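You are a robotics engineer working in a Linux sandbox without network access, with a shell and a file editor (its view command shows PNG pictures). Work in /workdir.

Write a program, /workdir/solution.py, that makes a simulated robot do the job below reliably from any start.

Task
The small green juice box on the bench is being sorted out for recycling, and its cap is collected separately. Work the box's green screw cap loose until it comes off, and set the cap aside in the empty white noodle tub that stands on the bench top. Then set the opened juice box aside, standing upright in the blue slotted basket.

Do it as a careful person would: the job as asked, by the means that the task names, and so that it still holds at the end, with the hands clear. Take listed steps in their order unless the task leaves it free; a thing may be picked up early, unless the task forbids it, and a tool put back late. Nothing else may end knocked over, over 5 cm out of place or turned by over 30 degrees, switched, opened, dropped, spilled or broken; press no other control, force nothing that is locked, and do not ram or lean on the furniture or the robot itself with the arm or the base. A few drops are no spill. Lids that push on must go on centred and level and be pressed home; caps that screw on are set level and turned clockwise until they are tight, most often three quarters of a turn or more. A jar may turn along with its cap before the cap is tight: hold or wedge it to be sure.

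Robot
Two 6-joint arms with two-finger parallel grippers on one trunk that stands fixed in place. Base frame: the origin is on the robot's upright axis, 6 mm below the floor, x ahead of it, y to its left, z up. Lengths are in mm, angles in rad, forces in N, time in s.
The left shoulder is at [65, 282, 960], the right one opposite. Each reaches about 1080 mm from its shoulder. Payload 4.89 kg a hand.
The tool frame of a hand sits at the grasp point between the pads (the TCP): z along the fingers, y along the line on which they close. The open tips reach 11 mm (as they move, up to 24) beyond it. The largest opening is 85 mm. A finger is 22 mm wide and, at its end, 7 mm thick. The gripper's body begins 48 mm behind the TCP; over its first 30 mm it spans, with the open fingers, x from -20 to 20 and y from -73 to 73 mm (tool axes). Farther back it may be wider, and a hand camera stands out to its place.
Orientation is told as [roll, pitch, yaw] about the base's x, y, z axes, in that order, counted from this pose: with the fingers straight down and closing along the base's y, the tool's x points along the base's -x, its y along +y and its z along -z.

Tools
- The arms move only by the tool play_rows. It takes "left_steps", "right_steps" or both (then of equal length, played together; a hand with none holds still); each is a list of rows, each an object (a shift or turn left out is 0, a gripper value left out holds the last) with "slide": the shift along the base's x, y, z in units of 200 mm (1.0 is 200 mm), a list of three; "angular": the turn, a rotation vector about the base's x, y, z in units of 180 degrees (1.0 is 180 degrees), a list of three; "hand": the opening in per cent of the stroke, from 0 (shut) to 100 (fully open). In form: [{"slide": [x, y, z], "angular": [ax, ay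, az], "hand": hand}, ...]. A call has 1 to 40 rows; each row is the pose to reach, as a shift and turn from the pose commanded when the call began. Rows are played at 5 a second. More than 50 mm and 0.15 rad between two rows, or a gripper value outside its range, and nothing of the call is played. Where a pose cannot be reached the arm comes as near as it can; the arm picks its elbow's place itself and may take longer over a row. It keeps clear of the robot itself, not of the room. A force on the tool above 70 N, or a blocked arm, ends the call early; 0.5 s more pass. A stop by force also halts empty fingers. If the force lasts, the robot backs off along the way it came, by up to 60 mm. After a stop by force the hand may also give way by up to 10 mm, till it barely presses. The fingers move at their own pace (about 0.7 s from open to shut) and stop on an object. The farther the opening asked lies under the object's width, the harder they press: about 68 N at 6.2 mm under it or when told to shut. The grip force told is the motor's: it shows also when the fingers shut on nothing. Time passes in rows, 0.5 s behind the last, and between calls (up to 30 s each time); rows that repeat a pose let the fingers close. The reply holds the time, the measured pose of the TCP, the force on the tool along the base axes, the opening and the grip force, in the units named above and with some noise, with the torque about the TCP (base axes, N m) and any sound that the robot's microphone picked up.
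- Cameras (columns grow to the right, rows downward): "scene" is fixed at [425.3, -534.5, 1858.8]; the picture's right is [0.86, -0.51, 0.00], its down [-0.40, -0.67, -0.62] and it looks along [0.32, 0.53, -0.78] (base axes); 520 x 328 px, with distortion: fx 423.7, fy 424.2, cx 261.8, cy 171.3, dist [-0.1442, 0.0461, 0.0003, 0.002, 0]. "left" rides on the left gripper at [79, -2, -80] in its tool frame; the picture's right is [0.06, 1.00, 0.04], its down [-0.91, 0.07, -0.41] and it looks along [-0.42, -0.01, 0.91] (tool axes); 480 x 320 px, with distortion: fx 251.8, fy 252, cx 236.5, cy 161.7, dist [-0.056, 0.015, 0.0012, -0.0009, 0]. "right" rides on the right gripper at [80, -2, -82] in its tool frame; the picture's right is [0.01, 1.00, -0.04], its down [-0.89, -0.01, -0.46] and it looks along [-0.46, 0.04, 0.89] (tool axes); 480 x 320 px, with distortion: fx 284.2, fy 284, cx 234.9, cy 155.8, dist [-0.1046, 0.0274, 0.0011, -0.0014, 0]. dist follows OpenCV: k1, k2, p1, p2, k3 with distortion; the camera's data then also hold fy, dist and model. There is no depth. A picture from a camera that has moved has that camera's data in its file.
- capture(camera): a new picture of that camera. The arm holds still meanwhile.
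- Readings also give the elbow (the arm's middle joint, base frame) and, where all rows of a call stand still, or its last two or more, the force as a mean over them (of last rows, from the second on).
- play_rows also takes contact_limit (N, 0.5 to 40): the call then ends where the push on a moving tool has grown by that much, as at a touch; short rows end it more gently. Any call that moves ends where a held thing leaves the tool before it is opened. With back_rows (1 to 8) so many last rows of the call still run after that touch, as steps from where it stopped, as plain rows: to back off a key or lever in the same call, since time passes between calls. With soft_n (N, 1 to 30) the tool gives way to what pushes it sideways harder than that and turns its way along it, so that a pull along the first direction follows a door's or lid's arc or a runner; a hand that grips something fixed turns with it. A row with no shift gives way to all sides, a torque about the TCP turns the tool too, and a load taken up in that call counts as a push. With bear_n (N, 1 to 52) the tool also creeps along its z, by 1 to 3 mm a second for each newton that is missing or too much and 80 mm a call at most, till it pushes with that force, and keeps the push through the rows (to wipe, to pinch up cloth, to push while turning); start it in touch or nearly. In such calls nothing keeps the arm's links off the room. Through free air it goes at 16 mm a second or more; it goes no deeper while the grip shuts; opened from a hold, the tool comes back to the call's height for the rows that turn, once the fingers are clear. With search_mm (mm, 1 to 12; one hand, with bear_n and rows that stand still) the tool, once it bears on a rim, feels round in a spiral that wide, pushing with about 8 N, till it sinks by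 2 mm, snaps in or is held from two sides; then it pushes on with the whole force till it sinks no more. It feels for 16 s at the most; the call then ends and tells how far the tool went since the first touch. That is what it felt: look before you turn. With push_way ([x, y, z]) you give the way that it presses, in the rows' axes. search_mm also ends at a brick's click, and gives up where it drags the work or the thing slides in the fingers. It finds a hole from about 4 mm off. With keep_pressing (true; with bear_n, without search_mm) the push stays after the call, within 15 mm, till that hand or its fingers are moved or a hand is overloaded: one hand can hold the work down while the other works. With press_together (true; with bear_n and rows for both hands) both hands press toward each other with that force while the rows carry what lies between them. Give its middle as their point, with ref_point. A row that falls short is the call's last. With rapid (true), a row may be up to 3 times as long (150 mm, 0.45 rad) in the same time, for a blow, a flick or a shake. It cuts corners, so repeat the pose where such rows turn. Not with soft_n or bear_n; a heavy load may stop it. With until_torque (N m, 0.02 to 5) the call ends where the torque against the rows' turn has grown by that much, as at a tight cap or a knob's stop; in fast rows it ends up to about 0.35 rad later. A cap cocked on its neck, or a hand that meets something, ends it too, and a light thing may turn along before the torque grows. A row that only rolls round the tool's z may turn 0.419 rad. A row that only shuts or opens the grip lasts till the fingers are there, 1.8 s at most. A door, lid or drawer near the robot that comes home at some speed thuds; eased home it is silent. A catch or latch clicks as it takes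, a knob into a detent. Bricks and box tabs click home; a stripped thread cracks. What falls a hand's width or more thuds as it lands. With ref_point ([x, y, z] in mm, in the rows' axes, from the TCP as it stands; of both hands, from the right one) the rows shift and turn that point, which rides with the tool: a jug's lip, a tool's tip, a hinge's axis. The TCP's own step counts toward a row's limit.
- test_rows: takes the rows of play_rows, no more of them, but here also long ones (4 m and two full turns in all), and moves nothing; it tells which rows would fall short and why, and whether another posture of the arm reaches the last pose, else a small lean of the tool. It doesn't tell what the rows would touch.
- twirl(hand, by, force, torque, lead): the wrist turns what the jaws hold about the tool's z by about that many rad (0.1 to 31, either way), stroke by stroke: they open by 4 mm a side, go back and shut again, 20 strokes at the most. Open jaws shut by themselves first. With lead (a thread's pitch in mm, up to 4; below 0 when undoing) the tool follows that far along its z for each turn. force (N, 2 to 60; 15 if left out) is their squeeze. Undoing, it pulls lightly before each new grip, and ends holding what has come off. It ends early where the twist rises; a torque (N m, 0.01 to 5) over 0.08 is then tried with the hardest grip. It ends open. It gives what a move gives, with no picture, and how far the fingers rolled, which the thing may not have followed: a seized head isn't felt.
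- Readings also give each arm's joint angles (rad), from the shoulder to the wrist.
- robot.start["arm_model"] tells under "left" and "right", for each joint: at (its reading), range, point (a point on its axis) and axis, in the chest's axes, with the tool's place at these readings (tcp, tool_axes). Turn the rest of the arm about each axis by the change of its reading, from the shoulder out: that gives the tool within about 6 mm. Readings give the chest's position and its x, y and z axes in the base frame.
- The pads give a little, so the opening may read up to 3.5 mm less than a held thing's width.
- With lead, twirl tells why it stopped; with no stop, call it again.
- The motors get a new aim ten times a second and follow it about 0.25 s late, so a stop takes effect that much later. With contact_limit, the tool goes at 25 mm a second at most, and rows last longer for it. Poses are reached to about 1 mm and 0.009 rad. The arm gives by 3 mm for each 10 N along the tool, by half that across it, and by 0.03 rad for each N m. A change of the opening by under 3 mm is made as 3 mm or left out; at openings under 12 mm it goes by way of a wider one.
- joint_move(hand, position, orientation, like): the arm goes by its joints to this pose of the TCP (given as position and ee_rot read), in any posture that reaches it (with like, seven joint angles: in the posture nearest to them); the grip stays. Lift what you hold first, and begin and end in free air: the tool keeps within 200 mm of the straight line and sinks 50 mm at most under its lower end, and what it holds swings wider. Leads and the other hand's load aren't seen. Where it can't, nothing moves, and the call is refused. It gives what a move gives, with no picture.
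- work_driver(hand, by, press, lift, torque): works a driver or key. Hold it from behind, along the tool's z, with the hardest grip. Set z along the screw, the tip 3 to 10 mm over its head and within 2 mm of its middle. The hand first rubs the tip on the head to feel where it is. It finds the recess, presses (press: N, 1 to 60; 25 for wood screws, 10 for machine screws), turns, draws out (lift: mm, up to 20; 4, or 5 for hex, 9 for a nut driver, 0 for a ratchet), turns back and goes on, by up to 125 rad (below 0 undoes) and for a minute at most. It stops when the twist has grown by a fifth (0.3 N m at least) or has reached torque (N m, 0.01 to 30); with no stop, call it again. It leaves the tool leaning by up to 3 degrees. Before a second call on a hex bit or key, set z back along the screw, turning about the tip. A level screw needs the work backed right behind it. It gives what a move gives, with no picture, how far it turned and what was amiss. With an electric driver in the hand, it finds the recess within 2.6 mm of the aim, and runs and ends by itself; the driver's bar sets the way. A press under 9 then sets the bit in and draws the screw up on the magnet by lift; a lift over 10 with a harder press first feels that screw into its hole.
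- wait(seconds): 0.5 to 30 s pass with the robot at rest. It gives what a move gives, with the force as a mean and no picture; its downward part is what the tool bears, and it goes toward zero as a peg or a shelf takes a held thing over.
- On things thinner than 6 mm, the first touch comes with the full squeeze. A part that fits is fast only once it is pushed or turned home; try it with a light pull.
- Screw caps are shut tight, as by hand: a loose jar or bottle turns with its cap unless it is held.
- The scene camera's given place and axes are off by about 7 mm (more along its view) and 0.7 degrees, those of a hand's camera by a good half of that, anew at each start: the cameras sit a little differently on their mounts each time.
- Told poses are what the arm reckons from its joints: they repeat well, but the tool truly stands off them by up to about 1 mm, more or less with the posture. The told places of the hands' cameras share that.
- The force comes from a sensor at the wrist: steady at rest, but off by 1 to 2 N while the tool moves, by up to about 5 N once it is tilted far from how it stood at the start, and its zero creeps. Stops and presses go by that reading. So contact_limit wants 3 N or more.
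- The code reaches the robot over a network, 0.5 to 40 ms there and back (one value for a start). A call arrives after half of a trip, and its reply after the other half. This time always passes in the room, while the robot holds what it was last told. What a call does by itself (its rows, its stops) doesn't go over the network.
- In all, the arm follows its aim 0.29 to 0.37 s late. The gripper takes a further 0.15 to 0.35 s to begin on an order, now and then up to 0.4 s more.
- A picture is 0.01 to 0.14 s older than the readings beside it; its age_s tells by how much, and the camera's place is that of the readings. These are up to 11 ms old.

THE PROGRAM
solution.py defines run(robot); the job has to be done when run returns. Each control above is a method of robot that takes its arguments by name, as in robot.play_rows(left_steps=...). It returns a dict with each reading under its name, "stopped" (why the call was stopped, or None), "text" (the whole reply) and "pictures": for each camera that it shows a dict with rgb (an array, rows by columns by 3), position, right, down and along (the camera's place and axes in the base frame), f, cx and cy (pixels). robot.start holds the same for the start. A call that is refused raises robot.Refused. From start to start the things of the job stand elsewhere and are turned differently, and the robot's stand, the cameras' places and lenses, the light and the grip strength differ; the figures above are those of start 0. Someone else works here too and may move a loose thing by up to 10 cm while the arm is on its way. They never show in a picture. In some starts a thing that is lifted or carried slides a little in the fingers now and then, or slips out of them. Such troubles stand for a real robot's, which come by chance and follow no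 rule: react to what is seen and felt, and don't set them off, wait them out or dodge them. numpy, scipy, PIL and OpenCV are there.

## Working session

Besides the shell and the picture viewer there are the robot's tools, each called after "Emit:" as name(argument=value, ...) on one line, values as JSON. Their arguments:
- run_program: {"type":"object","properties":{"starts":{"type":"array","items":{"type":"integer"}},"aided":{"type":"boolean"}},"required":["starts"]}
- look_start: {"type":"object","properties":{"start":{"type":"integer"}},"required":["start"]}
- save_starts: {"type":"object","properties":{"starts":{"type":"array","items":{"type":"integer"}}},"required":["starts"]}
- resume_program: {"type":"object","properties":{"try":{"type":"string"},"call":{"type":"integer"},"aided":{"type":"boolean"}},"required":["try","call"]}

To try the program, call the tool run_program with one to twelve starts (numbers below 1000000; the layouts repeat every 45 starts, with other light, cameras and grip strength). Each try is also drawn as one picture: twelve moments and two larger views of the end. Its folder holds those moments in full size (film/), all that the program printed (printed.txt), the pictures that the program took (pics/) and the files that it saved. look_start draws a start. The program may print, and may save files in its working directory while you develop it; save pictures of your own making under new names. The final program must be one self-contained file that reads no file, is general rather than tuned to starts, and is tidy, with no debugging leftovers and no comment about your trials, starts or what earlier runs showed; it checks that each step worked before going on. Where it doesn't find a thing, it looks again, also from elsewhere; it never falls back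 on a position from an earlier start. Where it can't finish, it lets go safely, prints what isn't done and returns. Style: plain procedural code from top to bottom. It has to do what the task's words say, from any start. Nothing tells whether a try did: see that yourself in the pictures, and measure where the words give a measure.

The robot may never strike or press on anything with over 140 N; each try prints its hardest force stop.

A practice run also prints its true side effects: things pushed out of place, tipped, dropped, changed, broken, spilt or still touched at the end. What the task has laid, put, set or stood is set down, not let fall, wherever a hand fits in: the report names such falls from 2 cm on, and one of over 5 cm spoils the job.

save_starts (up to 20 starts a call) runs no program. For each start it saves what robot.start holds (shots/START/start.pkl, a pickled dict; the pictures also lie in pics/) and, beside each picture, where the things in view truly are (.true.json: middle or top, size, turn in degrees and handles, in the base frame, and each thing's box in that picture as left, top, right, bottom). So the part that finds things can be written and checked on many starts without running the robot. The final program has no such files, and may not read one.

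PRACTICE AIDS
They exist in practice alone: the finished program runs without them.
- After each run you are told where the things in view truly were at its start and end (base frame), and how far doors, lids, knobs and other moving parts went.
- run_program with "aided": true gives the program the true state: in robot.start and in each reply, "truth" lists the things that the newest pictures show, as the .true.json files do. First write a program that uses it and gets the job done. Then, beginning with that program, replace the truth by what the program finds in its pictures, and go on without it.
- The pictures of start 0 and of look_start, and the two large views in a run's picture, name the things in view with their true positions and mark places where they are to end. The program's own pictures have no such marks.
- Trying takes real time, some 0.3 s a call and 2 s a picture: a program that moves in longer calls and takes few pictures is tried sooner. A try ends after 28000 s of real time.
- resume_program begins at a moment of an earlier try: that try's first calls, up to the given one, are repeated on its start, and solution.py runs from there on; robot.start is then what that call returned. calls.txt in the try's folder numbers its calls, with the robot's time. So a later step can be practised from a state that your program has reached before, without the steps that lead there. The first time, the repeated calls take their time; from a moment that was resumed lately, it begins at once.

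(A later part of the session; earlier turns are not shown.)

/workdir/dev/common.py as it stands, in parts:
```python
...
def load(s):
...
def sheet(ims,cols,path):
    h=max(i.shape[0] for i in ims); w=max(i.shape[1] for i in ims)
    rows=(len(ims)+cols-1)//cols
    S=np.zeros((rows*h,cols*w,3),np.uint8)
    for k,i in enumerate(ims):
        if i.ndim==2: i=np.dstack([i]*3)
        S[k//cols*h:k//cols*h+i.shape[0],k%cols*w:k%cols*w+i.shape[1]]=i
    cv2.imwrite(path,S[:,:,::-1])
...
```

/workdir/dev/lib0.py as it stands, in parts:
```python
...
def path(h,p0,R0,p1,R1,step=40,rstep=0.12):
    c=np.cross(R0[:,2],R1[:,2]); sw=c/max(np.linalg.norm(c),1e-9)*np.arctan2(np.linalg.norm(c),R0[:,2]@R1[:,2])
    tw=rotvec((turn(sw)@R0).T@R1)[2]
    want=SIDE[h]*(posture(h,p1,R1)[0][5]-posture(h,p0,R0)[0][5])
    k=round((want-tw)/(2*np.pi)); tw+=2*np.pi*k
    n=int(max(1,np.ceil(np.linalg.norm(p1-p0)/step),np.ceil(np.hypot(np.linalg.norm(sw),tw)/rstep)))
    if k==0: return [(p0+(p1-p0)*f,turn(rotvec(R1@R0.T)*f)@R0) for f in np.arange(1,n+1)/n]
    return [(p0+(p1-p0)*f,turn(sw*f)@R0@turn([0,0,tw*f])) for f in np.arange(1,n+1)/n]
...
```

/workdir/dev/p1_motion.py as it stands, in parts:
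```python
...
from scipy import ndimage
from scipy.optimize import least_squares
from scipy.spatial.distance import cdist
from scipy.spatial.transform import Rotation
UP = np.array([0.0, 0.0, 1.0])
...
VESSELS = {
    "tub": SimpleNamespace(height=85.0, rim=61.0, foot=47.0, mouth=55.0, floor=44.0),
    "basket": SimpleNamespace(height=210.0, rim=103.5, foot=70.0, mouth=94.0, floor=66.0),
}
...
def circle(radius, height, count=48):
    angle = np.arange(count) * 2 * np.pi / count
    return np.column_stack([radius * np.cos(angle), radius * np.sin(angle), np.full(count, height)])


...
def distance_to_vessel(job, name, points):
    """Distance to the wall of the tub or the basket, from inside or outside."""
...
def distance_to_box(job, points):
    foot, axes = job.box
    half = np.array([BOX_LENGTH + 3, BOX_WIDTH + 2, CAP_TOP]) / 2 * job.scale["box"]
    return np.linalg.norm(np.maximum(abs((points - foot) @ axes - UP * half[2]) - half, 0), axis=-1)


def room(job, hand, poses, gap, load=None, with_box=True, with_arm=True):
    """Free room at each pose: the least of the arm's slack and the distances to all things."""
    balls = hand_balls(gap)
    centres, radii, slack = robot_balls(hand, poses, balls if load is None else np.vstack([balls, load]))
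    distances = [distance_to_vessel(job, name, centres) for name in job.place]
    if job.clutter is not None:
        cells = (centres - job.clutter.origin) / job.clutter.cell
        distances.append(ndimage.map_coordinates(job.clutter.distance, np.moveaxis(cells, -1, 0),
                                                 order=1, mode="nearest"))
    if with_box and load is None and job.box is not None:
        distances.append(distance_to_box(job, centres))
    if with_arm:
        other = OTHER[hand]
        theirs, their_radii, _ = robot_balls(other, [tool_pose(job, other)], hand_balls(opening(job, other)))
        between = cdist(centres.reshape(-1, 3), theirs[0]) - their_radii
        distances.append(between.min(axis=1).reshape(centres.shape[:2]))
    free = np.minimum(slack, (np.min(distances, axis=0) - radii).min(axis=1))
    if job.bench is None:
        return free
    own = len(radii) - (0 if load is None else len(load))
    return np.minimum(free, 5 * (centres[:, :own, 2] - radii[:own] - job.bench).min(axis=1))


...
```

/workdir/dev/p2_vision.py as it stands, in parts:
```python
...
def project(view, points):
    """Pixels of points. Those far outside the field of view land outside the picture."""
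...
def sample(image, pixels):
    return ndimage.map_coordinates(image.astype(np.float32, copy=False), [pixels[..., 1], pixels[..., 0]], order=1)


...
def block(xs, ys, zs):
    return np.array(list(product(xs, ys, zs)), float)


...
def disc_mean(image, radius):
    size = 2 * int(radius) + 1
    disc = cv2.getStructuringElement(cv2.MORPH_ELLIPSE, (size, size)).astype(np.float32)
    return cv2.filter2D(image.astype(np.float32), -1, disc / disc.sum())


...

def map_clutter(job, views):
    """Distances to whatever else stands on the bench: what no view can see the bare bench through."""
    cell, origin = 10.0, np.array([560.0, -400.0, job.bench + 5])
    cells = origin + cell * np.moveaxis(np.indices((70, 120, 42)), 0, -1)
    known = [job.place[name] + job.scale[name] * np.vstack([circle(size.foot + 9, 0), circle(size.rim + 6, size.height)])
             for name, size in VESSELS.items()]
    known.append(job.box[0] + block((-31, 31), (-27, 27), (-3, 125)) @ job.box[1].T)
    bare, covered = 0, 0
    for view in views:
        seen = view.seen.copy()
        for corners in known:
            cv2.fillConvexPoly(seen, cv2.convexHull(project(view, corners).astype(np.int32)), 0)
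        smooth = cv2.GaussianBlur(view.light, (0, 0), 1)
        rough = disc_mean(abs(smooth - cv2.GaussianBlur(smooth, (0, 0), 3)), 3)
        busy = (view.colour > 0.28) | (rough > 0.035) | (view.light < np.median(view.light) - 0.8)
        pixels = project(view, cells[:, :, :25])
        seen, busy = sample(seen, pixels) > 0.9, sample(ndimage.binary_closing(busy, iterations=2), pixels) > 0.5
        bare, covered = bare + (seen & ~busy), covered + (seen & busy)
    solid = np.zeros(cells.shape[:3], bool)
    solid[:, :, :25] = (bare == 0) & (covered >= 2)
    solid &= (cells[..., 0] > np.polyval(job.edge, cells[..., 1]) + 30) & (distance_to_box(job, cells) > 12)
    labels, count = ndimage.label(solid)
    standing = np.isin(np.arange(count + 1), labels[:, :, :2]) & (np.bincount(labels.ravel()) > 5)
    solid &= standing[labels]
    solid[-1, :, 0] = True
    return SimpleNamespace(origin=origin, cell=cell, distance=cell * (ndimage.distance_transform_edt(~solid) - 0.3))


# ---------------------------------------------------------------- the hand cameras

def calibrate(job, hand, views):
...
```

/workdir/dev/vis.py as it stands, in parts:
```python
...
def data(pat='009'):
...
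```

```bash
cd /workdir/dev && cat p3_plan.py && cat mock.py vis.py t2.py e4.py common.py
```

```text
# ---------------------------------------------------------------- choosing poses and grasps

def view_pairs(job, hand, target, distance):
    """Pairs of poses, side by side, from which a hand's camera looks down on a point; best first."""
    eye, along = job.mount[hand]
    outward, now = heading(target - shoulder(hand)), tool_pose(job, hand)
    options = []
    for stretch, lean, angle, roll in product((1, 1.25, 1.55), (0, 15, 30, 45), range(-100, 101, 40), (0, 180)):
        axes, far = pointing(outward + angle, lean, roll), distance * stretch
        sight = axes @ along
        pair = [(target - far * sight - axes @ eye + s * 0.2 * far * axes[:, 1], axes) for s in (-1, 1)]
        slant = np.degrees(np.arccos(min(-sight[2], 1)))
        if slant < 50 and room(job, hand, pair, OPEN, with_arm=False).min() > 22:
            rays = np.concatenate([np.linspace(target, p + axes @ eye, 12) for p, _ in pair])
            hidden = distance_to_vessel(job, "basket", rays).min() < 25
            twist = np.ptp(arm_postures(hand, [now, pair[0]])[1])
            options.append((max(slant, 22) + 40 * stretch + 4 * twist + 60 * hidden, pair))
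    return sorted(options, key=lambda option: option[0])


def box_sides(job, box):
    """The four ways to come at a standing box: (azimuth, width between the fingers), broad faces first."""
    yaw, scale = heading(box[1][:, 0]), job.scale["box"]
    return [(yaw + angle, width * scale)
            for angle, width in ((0, BOX_WIDTH), (180, BOX_WIDTH), (90, BOX_LENGTH), (270, BOX_LENGTH))]


def plan_hold(job, box, margin):
    """The right hand's low grasp from the side that leaves the cap free: (pose, width) or None."""
    for azimuth, width in box_sides(job, box):
        grasp = backed((box[0] + UP * 53, pointing(azimuth, 62)), 12)
        way = [backed(grasp, distance) for distance in (0, 25, 50, 75)]
        if room(job, "right", way, width + 30, with_box=False, with_arm=False).min() >= margin:
            return grasp, width
    return None


def cap_grasp(job, box, axes):
    """The pose with these axes in which the pads cover the cap and stay clear of the carton."""
    lean = np.arccos(np.clip(-axes[2, 2], -1, 1))
    low_side = -np.sign(axes[2, 0]) * axes[:, 0]
    toward_corner = 9.0 * min(1.0, lean / 0.8)
    height = CAP_BOTTOM * job.scale["box"] + 1.5 + (9.0 - toward_corner) * np.sin(lean)
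    return box[0] + UP * height - toward_corner * low_side - tip_reach(CAP_WIDTH) * axes[:, 2], axes


def plan_twirl(job, box, margin):
    """The left hand's pose on the cap from which a whole stroke has room, or None."""
    outward = heading(box[0] - shoulder("left"))
    for first in (-50, -30, -70, -10, -90, 10, -110, 30, -130):
        stroke = [cap_grasp(job, box, pointing(outward + first + angle, 0)) for angle in range(-10, 131, 20)]
        stroke += [backed(stroke[0], 45), backed(stroke[-1], 45)]
        if room(job, "left", stroke, 42, with_box=False, with_arm=False).min() >= margin:
            return cap_grasp(job, box, pointing(outward + first, 0))
    return None


def plan_landing(job, box, grasp, width):
    """The roomiest way to stand a held box in the basket: (room, pose over the rim, pose at the floor)."""
    centre, load = job.place["basket"], box_balls(job, carried(grasp, box, job.box))
    outward = heading(centre - shoulder("right"))
    height = VESSELS["basket"].height * job.scale["basket"] + 28
    own_roll = arm_postures("right", [grasp])[1][0]
    best = (-np.inf, None, None)
    for azimuth, offset in product(outward + np.array([-35, -22, 5, 18, 35]), (0, 8, 16, 22)):
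        ahead = yawed(azimuth)[:, 0]
        swivel = (azimuth - heading(grasp[1][:, 2]) + 180) % 360 - 180
        floor = carried(grasp, box, (centre + offset * ahead + UP * 4, yawed(swivel) @ box[1]))
        if abs(arm_postures("right", [floor])[1][0] - own_roll + np.radians(swivel)) > np.pi:
            continue
        if room(job, "right", [floor], width + 12, load, with_arm=False)[0] <= best[0]:
            continue
        for pull in (0, 25, 50):
            over = shifted(floor, UP * height - pull * ahead)
            free = room(job, "right", [over] + line("right", over, floor), width + 12, load, with_arm=False).min()
            if free > best[0] + 0.5:
                best = (free, over, floor)
    return best


def plan_lift(job, box, margin):
    """The right hand's grasp from above with which the box fits into the basket: (pose, width) or None."""
    options = []
    for (azimuth, width), lean in product(box_sides(job, box), (12, 17, 22, 27)):
        grasp = box[0] + UP * (BOX_SHOULDER * job.scale["box"] - 14), pointing(azimuth, lean, 180)
        grasp = shifted(grasp, -2 * yawed(azimuth)[:, 0])
        way = [backed(grasp, distance) for distance in (0, 30, 60, 90)] + [shifted(grasp, UP * 40)]
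        if room(job, "right", way, width + 24, with_box=False, with_arm=False).min() >= margin:
            options.append((min(plan_landing(job, box, grasp, width)[0], 14) - 0.3 * (width - BOX_WIDTH), grasp, width))
    if not options:
        return None
    merit, grasp, width = max(options, key=lambda option: option[0])
    return (grasp, width) if merit > 0 else None


def workable(job, box, margin):
    """Whether a box standing so can be held, unscrewed and then lifted into the basket."""
    return bool(plan_twirl(job, box, margin) and plan_hold(job, box, margin) and plan_lift(job, box, margin))


def cap_grasp_options(job):
    """Ways to pick the closed box up by its cap, best first: (hand, pose)."""
    options = []
    for hand, lean, roll in product(SIDE, (0, 10, 20, 30, 40, 50, 60), (0, 180)):
        outward = heading(job.box[0] - shoulder(hand))
        for angle in range(-180, 180, 10):
            grasp = cap_grasp(job, job.box, pointing(outward + angle, lean, roll))
            way = [grasp, backed(grasp, 25), backed(grasp, 50), shifted(grasp, UP * 15)]
            free = room(job, hand, way, 45, with_box=False, with_arm=False).min()
            if free > 3:
                twist = abs(arm_postures(hand, [grasp])[1][0])
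                options.append((min(free, 22) - 0.2 * lean - 0.7 * twist, hand, grasp))
    return [option[1:] for option in sorted(options, key=lambda option: -option[0])]


def free_spots(job):
    """Places on the bare bench, well inside its edge, nearest to the box first."""
    spots = np.array([(np.polyval(job.edge, y) + depth, y, job.box[0][2])
                      for depth in range(60, 261, 25) for y in range(-150, 301, 25)])
    cells = (spots + UP * 20 - job.clutter.origin) / job.clutter.cell
    clear = ndimage.map_coordinates(job.clutter.distance, cells.T, order=1, mode="nearest") > 60
    for name, distance in (("tub", 110), ("basket", 180)):
        clear &= np.linalg.norm((spots - job.place[name])[:, :2], axis=1) > distance
    clear &= spots[:, 1] > job.place["basket"][1]
    return sorted(spots[clear], key=lambda spot: apart(spot, job.box[0]))


def plan_move(job):
    """How to carry the box by its cap to where it can be opened: (hand, grasp, new box pose) or None."""
    grasps = cap_grasp_options(job)
    if not grasps:
        return None
    for margin, choice in ((24, 6), (17, 40)):
        for spot, swivel in product(free_spots(job), (0, 25, -25, 50, -50, 80, -80)):
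            box = spot, yawed(swivel) @ job.box[1]
            if not workable(job, box, margin):
                continue
            for hand, grasp in grasps[:choice]:
                release = carried(grasp, job.box, box)
                rolls = arm_postures(hand, [grasp, release])[1]
                way = [release, backed(release, 50), shifted(release, UP * 25)]
                if (abs(rolls[1] - rolls[0]) < 2.6
                        and room(job, hand, way, 45, with_box=False, with_arm=False).min() >= 12):
                    return hand, grasp, box
    return None
import time
exec(open('p1_motion.py').read()+open('p3_plan.py').read())
from common import load,starts,json
def truth(s):
    T={}
    for c in ('scene','left','right'):
        for t in json.load(open(f'/workdir/shots/{s}/pics/000_{c}.true.json'))['things']:
            if t['name']=='blue waste basket': T['basket']=t['top']
            if t['name']=='juice box': T['box']=t
            if t['name']=='noodle tub': T['tub']=t['centre']
    return T
def mk(s):
    d,_=load(s); T=truth(s); z=T['box']['foot_top_z'][0]
    if 'basket' not in T:
        T['basket']=_['waste basket']['centre'] if 'waste basket' in _ else {28:(890,-130),30:(930,-80),31:(930,-20),33:(880,-40)}[s]
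    job=SimpleNamespace(now=d,bench=z,place={'tub':np.array([*T['tub'][:2],z]),'basket':np.array([*T['basket'][:2],z])},scale=dict(box=1,tub=1,basket=1),
        box=(np.array([*T['box']['centre'][:2],z]),yawed(T['box']['yaw'])),edge=[0,660.],clutter=SimpleNamespace(origin=np.zeros(3),cell=10,distance=np.full((2,2,2),500.)))
    return job
if __name__=='__main__':
  for s in starts():
    job=mk(s); t=time.time()
    if job is None: print(s,'no basket'); continue
    box=job.box; msg='in place'
    if not workable(job,box,10):
        m=plan_move(job)
        if not m: print(s,'NO MOVE',len(cap_grasp_options(job))); continue
        hand,g,box=m; rel=carried(g,job.box,box)
        rt=None
        for mg in (25,15,7):
            rt=find_route(job,hand,shifted(g,UP*15),shifted(rel,UP*15),27,box_balls(job,g),mg,True)
            if rt: break
        msg=f"move {hand} lean {np.degrees(np.arccos(-g[1][2,2])):.0f} room {room(job,hand,[g],45,with_box=False)[0]:.0f} by {apart(box[0],job.box[0]):.0f} to {box[0][:2]} route {mg} {rt and [round(r[0][2]-g[0][2]) for r in rt]}"
    h,w=plan_hold(job,box,10); g,w2=plan_lift(job,box,10); L=plan_landing(job,box,g,w2)
    job.box=box
    for mg in (25,15,7):
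        rt=find_route(job,'right',shifted(g,UP*30),L[1],w2,box_balls(job,g),mg,True)
        if rt: break
    print(s,msg,f"| hold az {heading(h[1][:,2]):.0f} w {w} | lift az {heading(g[1][:,2]):.0f} lean {np.degrees(np.arccos(-g[1][2,2])):.0f} w {w2} room {L[0]:.0f} route {mg if rt else None}",f'{time.time()-t:.1f}s')
import sys,time
from common import pickle,glob,sheet,json
exec(open('p1_motion.py').read()+open('p2_vision.py').read()+open('p3_plan.py').read())
def data(pat='009'):
    for f in sorted(glob.glob(f'../runs/{pat}_start*/views.pkl'),key=lambda f:int(f.split('start')[1].split('/')[0])):
        V=pickle.load(open(f,'rb')); T={}
        for v in V:
            for t in v.get('truth') or []:
                if t['name']=='blue waste basket': T['basket']=t['top']
                if t['name']=='waste basket' and t['centre'][1]<200: T['basket']=t['centre']
                if t['name']=='juice box': T['boxt']=t
                if t['name']=='noodle tub': T['tub']=t['centre']
        z=T['z']=T['boxt']['foot_top_z'][0]+.2
        for k in ('tub','basket'): T[k]=np.array([*T[k][:2],z])
        T['box']=(np.array([*T['boxt']['centre'][:2],z]),yawed(T['boxt']['yaw']))
        yield int(f.split('start')[1].split('/')[0]),V,T
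def zoom(rgb,pts,c,Z,size=(400,400),col=(255,0,255),gam=.6):
    M=np.array([[Z,0,size[0]/2-Z*c[0]],[0,Z,size[1]/2-Z*c[1]]])
    im=cv2.warpAffine(((rgb/255.)**gam*255).astype(np.uint8),M,size,flags=cv2.INTER_CUBIC)
    for q in pts: cv2.circle(im,tuple(((q-c)*Z+np.array(size)/2).round().astype(int).tolist()),1,col,-1)
    return im
def prep(V):
    job=SimpleNamespace(bench=760.,place={},scale=dict(box=1,tub=1,basket=1),box=None,clutter=None,mount={},capped=True)
    W=[]
    for v in V:
        if v['camera']=='scene': continue
        w=read_picture(v); w.tool=v['tool']; w.gap=v['gap']; w.hand=v['camera']; w.tag=v['tag']; w.rgb=v['rgb']; W.append(w)
    for h in SIDE:
        calibrate(job,h,[w for w in W if w.hand==h and w.tag=='survey'])
        if job.cal.support<.8: print('cal',h,job.cal.support)
    for w in W: settle(job,w.hand,w)
    return job,W
np.set_printoptions(suppress=True,precision=1,linewidth=170)
def dyaw(a,b): return (heading(a[1][:,0])-heading(b[1][:,0])+90)%180-90
from vis import *
ims=[]
for s,V,T in data():
    t=time.time(); job,W=prep(V); S=[w for w in W if w.tag=='survey']; out=f'{s:2d}'
    for n in ('basket','tub','box'):
        f=find_thing(job,n,S,(600,-380),(1200,760),(20,20,20 if n=='basket' else 4,.2 if n=='box' else 1e-6,.03))
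        if not f: out+=f' {n} NONE {[round(float(f.support),2) for f in job.fits]}'; continue
        if n=='basket': job.bench=f.pose[0][2]
        if n=='box': job.box=f.pose
        else: job.place[n]=f.pose[0]
        out+=f" | {f.pose[0]-(T[n][0] if n=='box' else T[n])} {f.scale:.2f} {[round(float(f.support),2) for f in job.fits]}"
    job.edge=find_front_edge(job,S)
    if job.box is not None and len(job.place)==2:
        c=map_clutter(job,S); H=((c.distance<0)*np.arange(1,43)).max(2)
        g=bench_grid((560,-400),(1260,800),2.5)+UP*job.bench; A=[]
        for w in S:
            px=project(w,g); A.append(np.where(sample(w.seen,px)[...,None]>.9,np.dstack([sample(w.rgb[...,k],px) for k in range(3)]),np.nan))
        im=np.nan_to_num(np.nanmedian(A,0)).astype(np.uint8); Hh=np.kron(H,np.ones((4,4)))
        im[Hh>0]=(.4*im+.6*cv2.applyColorMap((Hh*10).astype(np.uint8),cv2.COLORMAP_JET)[...,::-1])[Hh>0]
        cv2.line(im,(0,int((np.polyval(job.edge,-400)-560)/2.5)),(480,int((np.polyval(job.edge,800)-560)/2.5)),(255,0,255)); cv2.putText(im,str(s),(5,270),0,.6,(255,255,0),2); ims.append(im)
    print(out,job.box is not None and round(dyaw(job.box,T['box'])),f'{time.time()-t:.1f}s')
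sheet(ims,3,'../view/a.png')

import pickle
def run(robot):
    job=SimpleNamespace(robot=robot,now=robot.start,bench=None,place={},scale=dict(box=1,tub=1,basket=1),box=None,clutter=None,holding=dict(left=None,right=None),mount={})
    V=[]
    def snap(c,tag):
        r=robot.capture(camera=c); v=dict(r['pictures'][c]); v.update(tag=tag,camera=c,truth=r['truth'])
        if c in SIDE: v.update(tool=tool_pose(job,c),gap=opening(job,c))
        V.append(v)
    for h in SIDE:
        p,R=tool_pose(job,h); c=robot.start['pictures'][h]; job.mount[h]=((c['position']-p)@R,c['along']@R)
    for h,x,y,z,az,lean,roll in [('left',570,420,1150,-10,10,0),('left',800,190,1170,-20,22,180),('left',810,480,1190,-5,22,180),('right',560,-200,1150,25,10,0),('right',770,10,1160,5,25,180),('right',830,-210,1180,-8,25,180)]:
        if not travel(job,h,(np.array([x,y,z],float),pointing(az,lean,roll))): print('fail',h,x,y)
        snap(h,'survey')
    snap('scene','scene')
    T={}
    for v in V:
        for t in v['truth']:
            if t['name']=='blue waste basket': T['basket']=t['top']
            if t['name']=='waste basket' and t['centre'][1]<200: T['basket']=t['centre']
            if t['name']=='juice box': T['box']=t
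            if t['name']=='noodle tub': T['tub']=t['centre']
    z=job.bench=T['box']['foot_top_z'][0]
    job.place={k:np.array([*T[k][:2],z]) for k in ('tub','basket')}; job.box=(np.array([*T['box']['centre'][:2],z]),yawed(T['box']['yaw']))
    for tag,hand,target,dist in [('tub','left',job.place['tub']+UP*85,210),('box','left',job.box[0]+UP*110,190),('box','right',job.box[0]+UP*110,190),('basket','right',job.place['basket']+UP*210,300)]:
        rest(job,OTHER[hand])
        for cost,pair in view_pairs(job,hand,target,dist)[:4]:
            if travel(job,hand,pair[0]):
                snap(hand,tag); travel(job,hand,pair[1]); snap(hand,tag); break
        else: print('no view',tag,hand)
    pickle.dump(V,open('views.pkl','wb'))
import pickle, json, numpy as np, cv2, glob, os
def load(s):
    d=pickle.load(open(f'/workdir/shots/{s}/start.pkl','rb'))
    T={}
    for c in ('scene','left','right'):
        for t in json.load(open(f'/workdir/shots/{s}/pics/000_{c}.true.json'))['things']:
            if 'centre' not in t or 'size' not in t: continue
            T.setdefault(t['name'],dict(t))
            if 'box' in t: T[t['name']]['box_'+c]=t['box']
    return d,T
def starts():
    return sorted(int(os.path.basename(p)) for p in glob.glob('/workdir/shots/*'))
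def sheet(ims,cols,path):
    h=max(i.shape[0] for i in ims); w=max(i.shape[1] for i in ims)
    rows=(len(ims)+cols-1)//cols
    S=np.zeros((rows*h,cols*w,3),np.uint8)
    for k,i in enumerate(ims):
        if i.ndim==2: i=np.dstack([i]*3)
        S[k//cols*h:k//cols*h+i.shape[0],k%cols*w:k%cols*w+i.shape[1]]=i
    cv2.imwrite(path,S[:,:,::-1])
def proj(c,P):
    P=np.asarray(P,float); d=P-c['position']; z=d@c['along']; x=d@c['right']/z; y=d@c['down']/z
    k1,k2,p1,p2,k3=c['dist']; r=x*x+y*y; g=1+r*(k1+r*(k2+r*k3))
    return np.stack([c['f']*(x*g+2*p1*x*y+p2*(r+2*x*x))+c['cx'],c['fy']*(y*g+p1*(r+2*y*y)+2*p2*x*y)+c['cy']],-1)
```

```bash
cd /workdir/dev && python t2.py; nproc; ls ../runs | tail -20
```

```text
 1 | [-0.2 -0.   6.9] 0.98 [0.73, 0.18] | [ 2.1  0.  -0.8] 1.01 [0.8, 0.45, 0.51] | [-0.3 -0.   3.8] 0.96 [0.8] 0 1.5s
 4 | [0.5 1.8 4. ] 0.99 [0.8, 0.16] | [ 0.3  1.9 -4.1] 1.01 [0.7, 0.49, 0.4] | [1.7 1.3 2.8] 0.97 [0.58] -5 1.6s
 6 | [ 1.8 -0.8  4.2] 0.99 [0.75, 0.16] | [ 1.3 -0.3  2.5] 0.99 [0.8, 0.55, 0.49] | [ 1.3 -0.5  4.1] 0.97 [0.68] 2 1.6s
 9 | [1.  0.9 5.2] 0.98 [0.7, 0.11] | [ 3.6  0.1 -2.2] 1.01 [0.73, 0.48, 0.3] | [ 2.2 -0.5  3. ] 0.96 [0.07, 0.55, 0.09, 0.14] 1 2.0s
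13 | [0.7 0.7 0.7] 0.99 [0.72, 0.15] | [ 0.7  3.2 -2.4] 1.01 [0.73, 0.54, 0.52] box NONE [0.31, 0.18, 0.12, 0.17, 0.0] False 1.8s
14 | [ 0.7 -0.1  3.6] 0.99 [0.83, 0.13] | [ 1.9  2.8 -6. ] 1.01 [0.81, 0.48, 0.51] | [ 1.4 -0.2  1.6] 0.97 [0.67] 1 1.5s
16 | [ 1.8 -1.7  1.7] 0.99 [0.64, 0.12] | [ 0.9  1.6 -6.6] 1.02 [0.52, 0.6, 0.47] | [ 3.2 -0.5 -1.1] 0.98 [0.56, 0.09, 0.15] 3 1.9s
18 | [1.5 1.5 1.7] 0.99 [0.74, 0.12] | [ 3.   2.5 -1.1] 1.00 [0.83, 0.46, 0.53] | [1.6 0.8 1.7] 0.97 [0.59] -2 1.5s
20 | [ 1.4 -0.4  3.4] 0.99 [0.72, 0.14] | [ 3.2  1.  -2.1] 1.01 [0.71, 0.54, 0.52] | [2.2 1.2 1.2] 0.98 [0.63, 0.09] 3 1.7s
23 | [ 0.8 -0.6  3.8] 0.99 [0.7, 0.15] | [ 1.7  1.7 -3.4] 1.02 [0.55, 0.47, 0.51] | [ 2.5 -0.5  2.5] 0.98 [0.55] 1 1.5s
26 | [ 4.4 -1.2 -2.6] 1.00 [0.66, 0.19] | [ 5.9  0.7 -5.4] 1.00 [0.8, 0.51, 0.52] | [ 4.4 -1.2 -3. ] 0.98 [0.64] 0 1.5s
29 | [ 1.6 -1.   1.2] 0.99 [0.64, 0.14] | [ 0.7  1.8 -2.4] 1.01 [0.8, 0.5, 0.49] | [ 1.9 -1.3 -0.7] 0.99 [0.73, 0.22, 0.11] 0 1.8s
2
006_start2
007_start2
008_start0
008_start13
008_start17
008_start20
008_start24
008_start5
009_start1
009_start13
009_start14
009_start16
009_start18
009_start20
009_start23
009_start26
009_start29
009_start4
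009_start6
009_start9/workdir/dev/t2.py:18: RuntimeWarning: All-NaN slice encountered
  im=np.nan_to_num(np.nanmedian(A,0)).astype(np.uint8); Hh=np.kron(H,np.ones((4,4)))
```

View /workdir/start0/pics/000_scene.png

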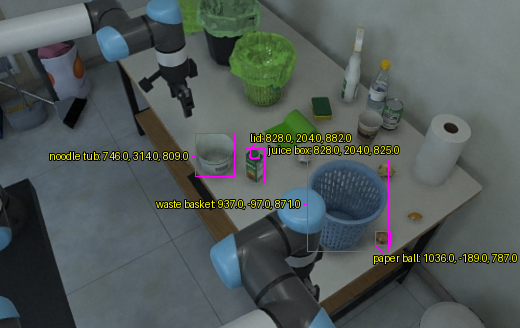

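View /workdir/view/a.png

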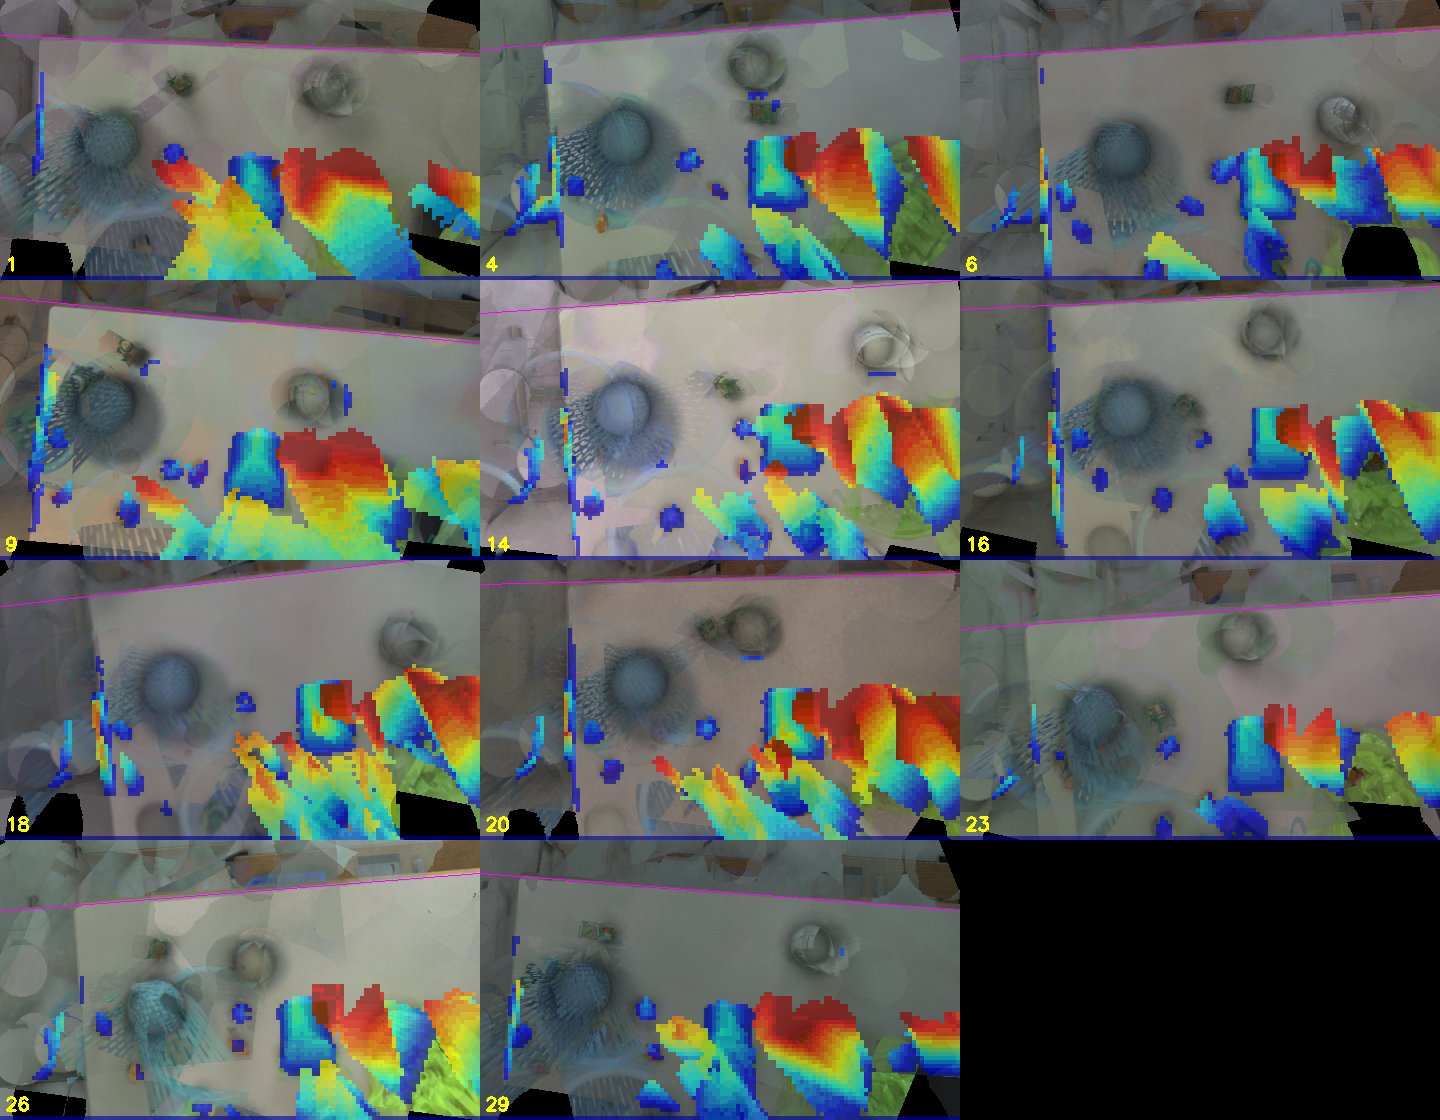

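```bash
cd /workdir/dev && cat e2.py e3.py lib0.py | head -120; ls ../runs/007_start2 ../runs/009_start1; cat ../runs/007_start2/printed.txt | cut -c1-300 | tail -30; python - <<'E'
import pickle
V=pickle.load(open('../runs/009_start1/views.pkl','rb'))
seen={}
for v in V:
    for t in v['truth']: seen.setdefault(t['name']+str(t.get('centre')),t)
for t in seen.values(): print({k:v for k,v in t.items() if k!='box'})
E
```

```text
def run(robot):
    S.robot=robot; S.now=robot.start
    lid=np.array(true('lid')['centre']); tub=np.array(true('noodle tub')['centre']); box=true('juice box'); bas=np.array(true('waste basket')['centre'])
    z0=box['foot_top_z'][0]; foot=np.array([*lid[:2],z0]); az=(box['yaw']+90)%180-90
    R=facing(az,63); t=R[:,2]; p=foot+[0,0,55]-6*t
    go('right',p-80*t+[0,0,150],R); go('right',p-80*t,R); snap('right'); go('right',p,R,step=15); snap('right')
    for g in (44,41,38,35): grip('right',g)
    RL=facing(az,0)
    go('left',foot+[0,0,280],RL,gap=45); go('left',foot+[0,0,160],RL); go('left',foot+[0,0,135],RL,step=10); snap('left');snap('scene')
    for k in range(6):
        r=call('twirl',hand='left',by=-3.0,force=30,torque=1.5,lead=-3); print(r['text'].split('chest')[0] if k==0 else '',{a:b for a,b in r.items() if a not in ('text','truth','pictures') and a not in robot.start},r['stopped'],r['time_s'],r['left_position'],r['left_ee_rot'],r['left_finger_gap'],r['left_grip_force'],r['right_finger_gap'],r['right_grip_force'])
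        q=snap('scene'); print(true('lid',q),true('juice box',q))
        if r['left_grip_force']>3: break
    p,R=pose('left'); go('left',p+[0,0,40],step=10,contact_limit=8); snap('left'); snap('scene')
def run(robot):
    S.robot=robot; S.now=robot.start
    tub=np.array([860,170,754.]); foot=np.array([746,-22,754.])
    R=facing(0,0)
    go('left',foot+[0,0,230]); go('left',tub+[0,0,200],R); snap('left'); go('left',tub+[0,0,130],R); snap('left'); go('left',tub+[0,0,60],R,step=15)
    r=go('left',tub+[0,0,15],R,step=2,contact_limit=3); q=snap('scene'); print(true('lid',q),true('noodle tub',q)); snap('left')
    grip('left',31); q=snap('scene'); print(true('lid',q),true('noodle tub',q))
    go('left',tub+[0,0,150],R,step=15); q=snap('left'); print(true('lid',q),true('noodle tub',q))
    print(call('wait',seconds=1)['right_mean force'])
    p,R=pose('right'); go('right',p+[0,0,10]); print(call('wait',seconds=1)['right_mean force']); go('right',p-[0,0,5],step=2,contact_limit=3)
    for g in (45,36,45,35,45,34,45,33,45,32): grip('right',g)
    grip('right',60); go('right',p-60*R[:,2])
import numpy as np, cv2, pickle
from scipy.spatial.transform import Rotation
UP=np.array([0,0,1.]); R_DOWN=np.diag([-1.,1,-1]); SIDE={'left':-1,'right':1}
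class S: pass
def unit(v): return v/np.linalg.norm(v,axis=-1,keepdims=True)
def turn(v): return Rotation.from_rotvec(v).as_matrix()
def rotvec(R): return Rotation.from_matrix(R).as_rotvec()
def call(name,**kw):
    S.now=getattr(S.robot,name)(**kw); return S.now
def pose(h):
    return np.array(S.now[h+'_position'],float), Rotation.from_euler('xyz',S.now[h+'_ee_rot']).as_matrix()@R_DOWN
def posture(h,p,R):
    s=SIDE[h]; B=np.array([60,-420.*s,960]); t=R[:,2]
    w2=p-242*t; d=w2-B; r=np.hypot(d[0],d[1]); phi=np.arctan2(d[1],d[0])-s*np.arcsin(134/r)
    e=np.array([np.cos(phi),np.sin(phi),0]); n=np.cross(UP,e); u=unit(np.cross(t,n))
    a,b=(d-100*u)@e,(d-100*u)[2]; D=np.hypot(a,b)
    q3=np.arccos(np.clip((D*D-425**2-392**2)/(2*425*392),-1,1)); q2=np.arctan2(a,b)-np.arctan2(392*np.sin(q3),425+392*np.cos(q3))
    q4=q2+q3+np.arctan2(u[2],u@e); q5=np.arccos(s*t@n); q6=s*np.arctan2(np.cross(-u,R[:,0])@t,-u@R[:,0])
    return np.array([s*phi,q2,q3,q4,q5,q6]),D
def facing(az,tilt,roll=0):
    "fingers lean by tilt toward az; roll 0: camera on the lower side"
    return turn(UP*np.radians(az))@turn([0,-np.radians(tilt),0])@R_DOWN@turn([0,0,np.radians(roll)])
def path(h,p0,R0,p1,R1,step=40,rstep=0.12):
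    c=np.cross(R0[:,2],R1[:,2]); sw=c/max(np.linalg.norm(c),1e-9)*np.arctan2(np.linalg.norm(c),R0[:,2]@R1[:,2])
    tw=rotvec((turn(sw)@R0).T@R1)[2]
    want=SIDE[h]*(posture(h,p1,R1)[0][5]-posture(h,p0,R0)[0][5])
    k=round((want-tw)/(2*np.pi)); tw+=2*np.pi*k
    n=int(max(1,np.ceil(np.linalg.norm(p1-p0)/step),np.ceil(np.hypot(np.linalg.norm(sw),tw)/rstep)))
    if k==0: return [(p0+(p1-p0)*f,turn(rotvec(R1@R0.T)*f)@R0) for f in np.arange(1,n+1)/n]
    return [(p0+(p1-p0)*f,turn(sw*f)@R0@turn([0,0,tw*f])) for f in np.arange(1,n+1)/n]
def go(h,p,R=None,gap=None,step=40,**kw):
    p0,R0=pose(h); p=np.array(p,float); R=R0 if R is None else R
    P=path(h,p0,R0,p,R,step)
    for i in range(0,len(P),24):
        rows=[dict(slide=((a-p0)/200).tolist(),angular=(rotvec(b@R0.T)/np.pi).tolist()) for a,b in P[i:i+24]]
        if gap is not None:
            for r in rows: r['hand']=min(100,gap/.85)
        r=call('play_rows',**{h+'_steps':rows},**kw)
        if r['stopped']: print('STOP',h,r['stopped']); break
        p0,R0=P[min(i+23,len(P)-1)]
    a,b=pose(h)
    print('go',h,p.round(1),'err',(a-p).round(1),rotvec(b@R.T).round(3),'F',r[h+'_wrist_force'],'gap',r[h+'_finger_gap'],r[h+'_grip_force'],'pics',list(r.get('pictures',{})))
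    return r
def grip(h,gap):
    r=call('play_rows',**{h+'_steps':[dict(hand=min(100,gap/.85))]})
    print('grip',h,gap,'->',r[h+'_finger_gap'],r[h+'_grip_force'],'F',r[h+'_wrist_force'],r[h+'_moment'],r['stopped']); return r
SH=[]
def snap(c,tag=''):
    r=S.robot.capture(camera=c); SH.append((tag,c,{**S.now,**r})); pickle.dump(SH,open('shots.pkl','wb')); return r
def true(name,r=None):
    L=[t for t in (r or S.robot.start)['truth'] if t['name']==name]
    return min(L,key=lambda t:t['centre'][1]) if L else None
../runs/007_start2:
calls.txt
film
film.png
pics
printed.txt
shots.pkl
solution.py

../runs/009_start1:
calls.txt
film
film.png
pics
printed.txt
solution.py
views.pkl
go left [746. -22. 984.] err [0.1 0.3 0.6] [ 0.001 -0.001  0.002] F [0.4, 0.2, -0.3] gap 27.1 56.3 pics []
go left [860. 170. 954.] err [-0.1 -0.2 -0.5] [0.    0.002 0.   ] F [-0.1, -0.2, 0.4] gap 27.1 56.0 pics []
go left [860. 170. 884.] err [-0.2  0.  -0.2] [ 0.    -0.002  0.   ] F [0.1, 0.0, 0.1] gap 27.1 55.6 pics []
go left [860. 170. 814.] err [0. 0. 0.] [ 0.    -0.002  0.   ] F [0.1, -0.2, 0.4] gap 27.1 55.8 pics []
STOP left stopped in row 15 (left hand): the force on the tool changed by as much as was asked; the commanded pose now lies on the row's line, as far along as the tool got
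go left [860. 170. 769.] err [ 0.6 -0.3 20.7] [-0.002 -0.002 -0.   ] F [0.7, -0.9, 0.4] gap 27.1 55.7 pics []
{'name': 'lid', 'centre': [861.0, 170.0, 771.0], 'size': [27.0, 27.0, 11.0], 'yaw': 59.0, 'tilt': 0, 'foot_top_z': [765.0, 776.0]} {'name': 'noodle tub', 'centre': [860.0, 170.0, 797.0], 'size': [124.0, 121.0, 85.0], 'yaw': 81.0, 'tilt': 0, 'foot_top_z': [754.0, 840.0]}
grip left 31 -> 27.1 0.0 F [0.2, -0.8, 0.6] [0.11, 0.06, 0.0] None
{'name': 'lid', 'centre': [861.0, 170.0, 771.0], 'size': [27.0, 27.0, 11.0], 'yaw': 59.0, 'tilt': 0, 'foot_top_z': [765.0, 776.0]} {'name': 'noodle tub', 'centre': [860.0, 170.0, 797.0], 'size': [124.0, 121.0, 85.0], 'yaw': 80.0, 'tilt': 0, 'foot_top_z': [754.0, 840.0]}
go left [860. 170. 904.] err [ 0.2 -0.2 -0.7] [0.    0.005 0.   ] F [0.4, -0.3, -1.0] gap 27.1 0.1 pics []
{'name': 'lid', 'centre': [860.0, 170.0, 884.0], 'size': [27.0, 27.0, 11.0], 'yaw': 59.0, 'tilt': 0, 'foot_top_z': [879.0, 890.0]} {'name': 'noodle tub', 'centre': [860.0, 170.0, 911.0], 'size': [124.0, 121.0, 85.0], 'yaw': 80.0, 'tilt': 0, 'foot_top_z': [867.0, 954.0]}
[0.89, -2.8, -1.24]
go right [743.  -27.1 822.6] err [ 0.3  0.1 -0.3] [0.001 0.001 0.001] F [1.1, -2.8, -3.3] gap 36.3 11.6 pics []
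[1.12, -3.05, -3.79]
STOP right stopped in row 8 (right hand): the force on the tool changed by as much as was asked; the commanded pose now lies on the row's line, as far along as the tool got
go right [743.  -27.1 807.6] err [-0.1  0.   4.8] [ 0.001 -0.002 -0.002] F [1.6, -2.7, -1.5] gap 36.3 11.4 pics []
grip right 45 -> 45.2 0.0 F [1.0, -2.6, -1.8] [0.33, -0.04, 0.26] None
grip right 36 -> 37.0 3.3 F [1.1, -2.8, -1.3] [0.32, 0.01, 0.27] None
grip right 45 -> 44.9 0.1 F [1.0, -2.7, -1.5] [0.31, -0.02, 0.26] None
grip right 35 -> 36.3 8.5 F [0.8, -2.8, -1.4] [0.29, 0.01, 0.26] None
grip right 45 -> 45.2 0.1 F [0.9, -2.7, -1.5] [0.3, -0.02, 0.26] None
grip right 34 -> 36.3 14.2 F [1.2, -2.9, -1.1] [0.29, -0.01, 0.31] None
grip right 45 -> 44.9 0.1 F [0.9, -2.4, -1.5] [0.29, -0.01, 0.23] None
grip right 33 -> 36.0 21.0 F [1.4, -2.6, -1.3] [0.35, -0.01, 0.29] None
grip right 45 -> 45.5 0.0 F [0.9, -3.1, -1.2] [0.3, 0.0, 0.29] None
grip right 32 -> 36.0 26.8 F [1.1, -2.7, -1.5] [0.3, 0.03, 0.27] None
grip right 60 -> 60.4 0.0 F [1.0, -2.9, -1.6] [0.33, -0.03, 0.29] None
go right [708.  -67.3 840.1] err [-0.2  0.6  0.1] [ 0.002 -0.001 -0.001] F [1.3, -3.0, -1.7] gap 60.4 0.2 pics []
{'name': 'juice box', 'centre': [771.0, 48.0, 822.0], 'size': [48.0, 38.0, 118.0], 'yaw': 123.0, 'tilt': 0, 'foot_top_z': [763.0, 881.0]}
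{'name': 'noodle tub', 'centre': [781.0, 409.0, 806.0], 'size': [124.0, 121.0, 85.0], 'yaw': -36.0, 'tilt': 0, 'foot_top_z': [763.0, 849.0]}
{'name': 'blue waste basket', 'top': [912.0, -129.0, 767.0], 'size': [92.0, 92.0], 'yaw': -1.0}
{'name': 'waste basket', 'centre': [912.0, -129.0, 869.0], 'size': [207.0, 207.0, 210.0], 'yaw': -1.0, 'tilt': 0, 'foot_top_z': [763.0, 974.0]}
{'name': 'lid', 'centre': [771.0, 48.0, 879.0], 'size': [27.0, 27.0, 11.0], 'yaw': 123.0, 'tilt': 0, 'foot_top_z': [874.0, 885.0]}
{'name': 'paper ball', 'centre': [948.0, 30.0, 784.0], 'size': [56.0, 51.0, 42.0], 'yaw': -71.0, 'tilt': 0, 'foot_top_z': [763.0, 805.0]}
{'name': "green basket's bag", 'centre': [1071.0, 453.0, 902.0], 'corners': [[1104.0, 589.0, 924.0], [959.0, 493.0, 941.0], [1042.0, 326.0, 939.0], [1182.0, 432.0, 949.0]], 'top_z': 992.0}
{'name': "green basket's bag drawstring", 'centre': [1078.0, 458.0, 905.0], 'corners': [[1105.0, 580.0, 901.0], [977.0, 475.0, 927.0], [1044.0, 330.0, 895.0], [1177.0, 442.0, 894.0]], 'top_z': 936.0}
{'name': 'waste basket', 'centre': [1072.0, 452.0, 869.0], 'size': [207.0, 207.0, 210.0], 'yaw': -2.0, 'tilt': 0, 'foot_top_z': [763.0, 974.0]}
{'name': 'orange peel', 'centre': [1071.0, 452.0, 844.0], 'size': [58.0, 34.0, 14.0], 'yaw': 68.0, 'tilt': 3, 'foot_top_z': [835.0, 853.0]}
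{'name': 'paper ball', 'centre': [1017.0, -232.0, 783.0], 'size': [53.0, 49.0, 40.0], 'yaw': -49.0, 'tilt': 0, 'foot_top_z': [763.0, 803.0]}
{'name': 'wad of stained kitchen paper', 'centre': [1073.0, 452.0, 803.0], 'size': [90.0, 90.0, 70.0], 'yaw': 83.0, 'tilt': 1, 'foot_top_z': [767.0, 839.0]}
{'name': 'outer folded bag strip', 'centre': [1065.0, 232.0, 775.0], 'corners': [[1120.0, 290.0, 775.0], [961.0, 296.0, 764.0], [957.0, 176.0, 764.0], [1115.0, 170.0, 775.0]], 'top_z': 802.0, 'own_corners': [[961.0, 296.0, 764.0], [957.0, 176.0, 764.0], [1064.0, 172.0, 764.0], [1068.0, 292.0, 764.0]], 'lies_open': 0.37}
{'name': 'bin bag roll', 'centre': [1085.0, 231.0, 782.0], 'size': [122.0, 36.0, 36.0], 'yaw': -92.0, 'tilt': 3, 'foot_top_z': [764.0, 801.0]}
{'name': 'inner folded bag strip', 'centre': [1085.0, 231.0, 780.0], 'corners': [[1116.0, 290.0, 773.0], [1056.0, 292.0, 775.0], [1052.0, 172.0, 775.0], [1112.0, 170.0, 773.0]], 'top_z': 802.0, 'own_corners': [[1069.0, 292.0, 764.0], [1064.0, 172.0, 764.0], [1086.0, 171.0, 764.0], [1090.0, 291.0, 764.0]], 'lies_open': 0.15}
{'name': 'orange peel', 'centre': [1097.0, 72.0, 769.0], 'size': [58.0, 33.0, 12.0], 'yaw': -23.0, 'tilt': 0, 'foot_top_z': [763.0, 776.0]}
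{'name': 'orange peel', 'centre': [1085.0, -224.0, 769.0], 'size': [52.0, 34.0, 11.0], 'yaw': 96.0, 'tilt': 0, 'foot_top_z': [763.0, 775.0]}
```

```bash
cd /workdir/dev && python - <<'E'
import re
p1=open('p1_motion.py').read()
p1=p1.replace("from scipy.optimize import least_squares\n","")
old=p1[p1.index("    distances = [distance_to_vessel(job, name, centres) for name in job.place]"):p1.index("    if with_box and load is None")]
new='''    distances = [distance_to_vessel(job, name, centres) for name in job.place]
    if job.clutter is not None:
        # The map of the clutter errs on the large side, so reaching into it counts for less.
        spare = distance_to_clutter(job, centres) - radii
        distances.append(radii + np.maximum(spare, 7 + 0.05 * spare))
'''
p1=p1.replace(old,new)
p1=p1.replace('''def room(job, hand''','''def distance_to_clutter(job, points):
    cells = (points - job.clutter.origin) / job.clutter.cell
    return ndimage.map_coordinates(job.clutter.distance, np.moveaxis(cells, -1, 0), order=1, mode="nearest")


def room(job, hand''')
open('p1_motion.py','w').write(p1)

p3=open('p3_plan.py').read()
p3=p3.replace('''    cells = (spots + UP * 20 - job.clutter.origin) / job.clutter.cell
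    clear = ndimage.map_coordinates(job.clutter.distance, cells.T, order=1, mode="nearest") > 60
''','''    clear = distance_to_clutter(job, spots + UP * 20) > 60
''')
open('p3_plan.py','w').write(p3)

p2=open('p2_vision.py').read()
old=p2[p2.index("def map_clutter"):p2.index("# ---------------------------------------------------------------- the hand cameras")]
new='''def map_clutter(job, views):
    """Signed distances to whatever else stands on the bench: what no view sees the bare bench through."""
    cell, origin, layers = 10.0, np.array([560.0, -400.0, job.bench + 5]), 25
    cells = origin + cell * np.moveaxis(np.indices((70, 120, 42)), 0, -1)
    known = [job.place[name] + np.vstack([circle(size.foot + 22, 0), circle(size.rim + 8, size.height)])
             for name, size in VESSELS.items()]
    known.append(job.box[0] + block((-36, 36), (-32, 32), (-3, 125)) @ job.box[1].T)
    bare, covered = 0, 0
    for view in views:
        seen = view.seen.copy()
        for corners in known:
            cv2.fillConvexPoly(seen, cv2.convexHull(project(view, corners).astype(np.int32)), 0)
        smooth = cv2.GaussianBlur(view.light, (0, 0), 1)
        rough = disc_mean(abs(smooth - cv2.GaussianBlur(smooth, (0, 0), 3)), 3)
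        busy = (view.colour > 0.28) | (rough > 0.035) | (view.light < np.median(view.light) - 0.8)
        pixels = project(view, cells[:, :, :layers])
        seen, busy = sample(seen, pixels) > 0.9, sample(ndimage.binary_closing(busy, iterations=2), pixels) > 0.5
        bare, covered = bare + (seen & ~busy), covered + (seen & busy)
    solid = np.zeros(cells.shape[:3], bool)
    solid[:, :, :layers] = (bare == 0) & (covered >= 2)
    solid &= (cells[..., 0] > np.polyval(job.edge, cells[..., 1]) + 30) & (distance_to_box(job, cells) > 16)
    for layer in range(1, layers):
        below = solid[:, :, layer - 1]
        solid[:, :, layer] &= ndimage.binary_dilation(below) if layer % 2 else below
    solid[-1, :, 0] = True
    distance = ndimage.distance_transform_edt(~solid) - ndimage.distance_transform_edt(solid)
    return SimpleNamespace(origin=origin, cell=cell, distance=cell * (distance - 0.4 * np.sign(distance)))


'''
p2=p2.replace(old,new)
open('p2_vision.py','w').write(p2)
E
python t2.py 2>/dev/null | cut -c1-60 | head -3
python - <<'E'
import sys; sys.path.insert(0,'/workdir/dev')
import os; os.chdir('/workdir/dev')
from vis import *
ims=[]
for s,V,T in data():
    if s in (4,18): ims+=[v['rgb'] for v in V if v['tag']=='survey']
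sheet(ims,3,'../view/b.png')
E
```

```text
 1 | [-0.2 -0.   6.9] 0.98 [0.73, 0.18] | [ 2.1  0.  -0.8] 1
 4 | [0.5 1.8 4. ] 0.99 [0.8, 0.16] | [ 0.3  1.9 -4.1] 1.01 
 6 | [ 1.8 -0.8  4.2] 0.99 [0.75, 0.16] | [ 1.3 -0.3  2.5] 0
```

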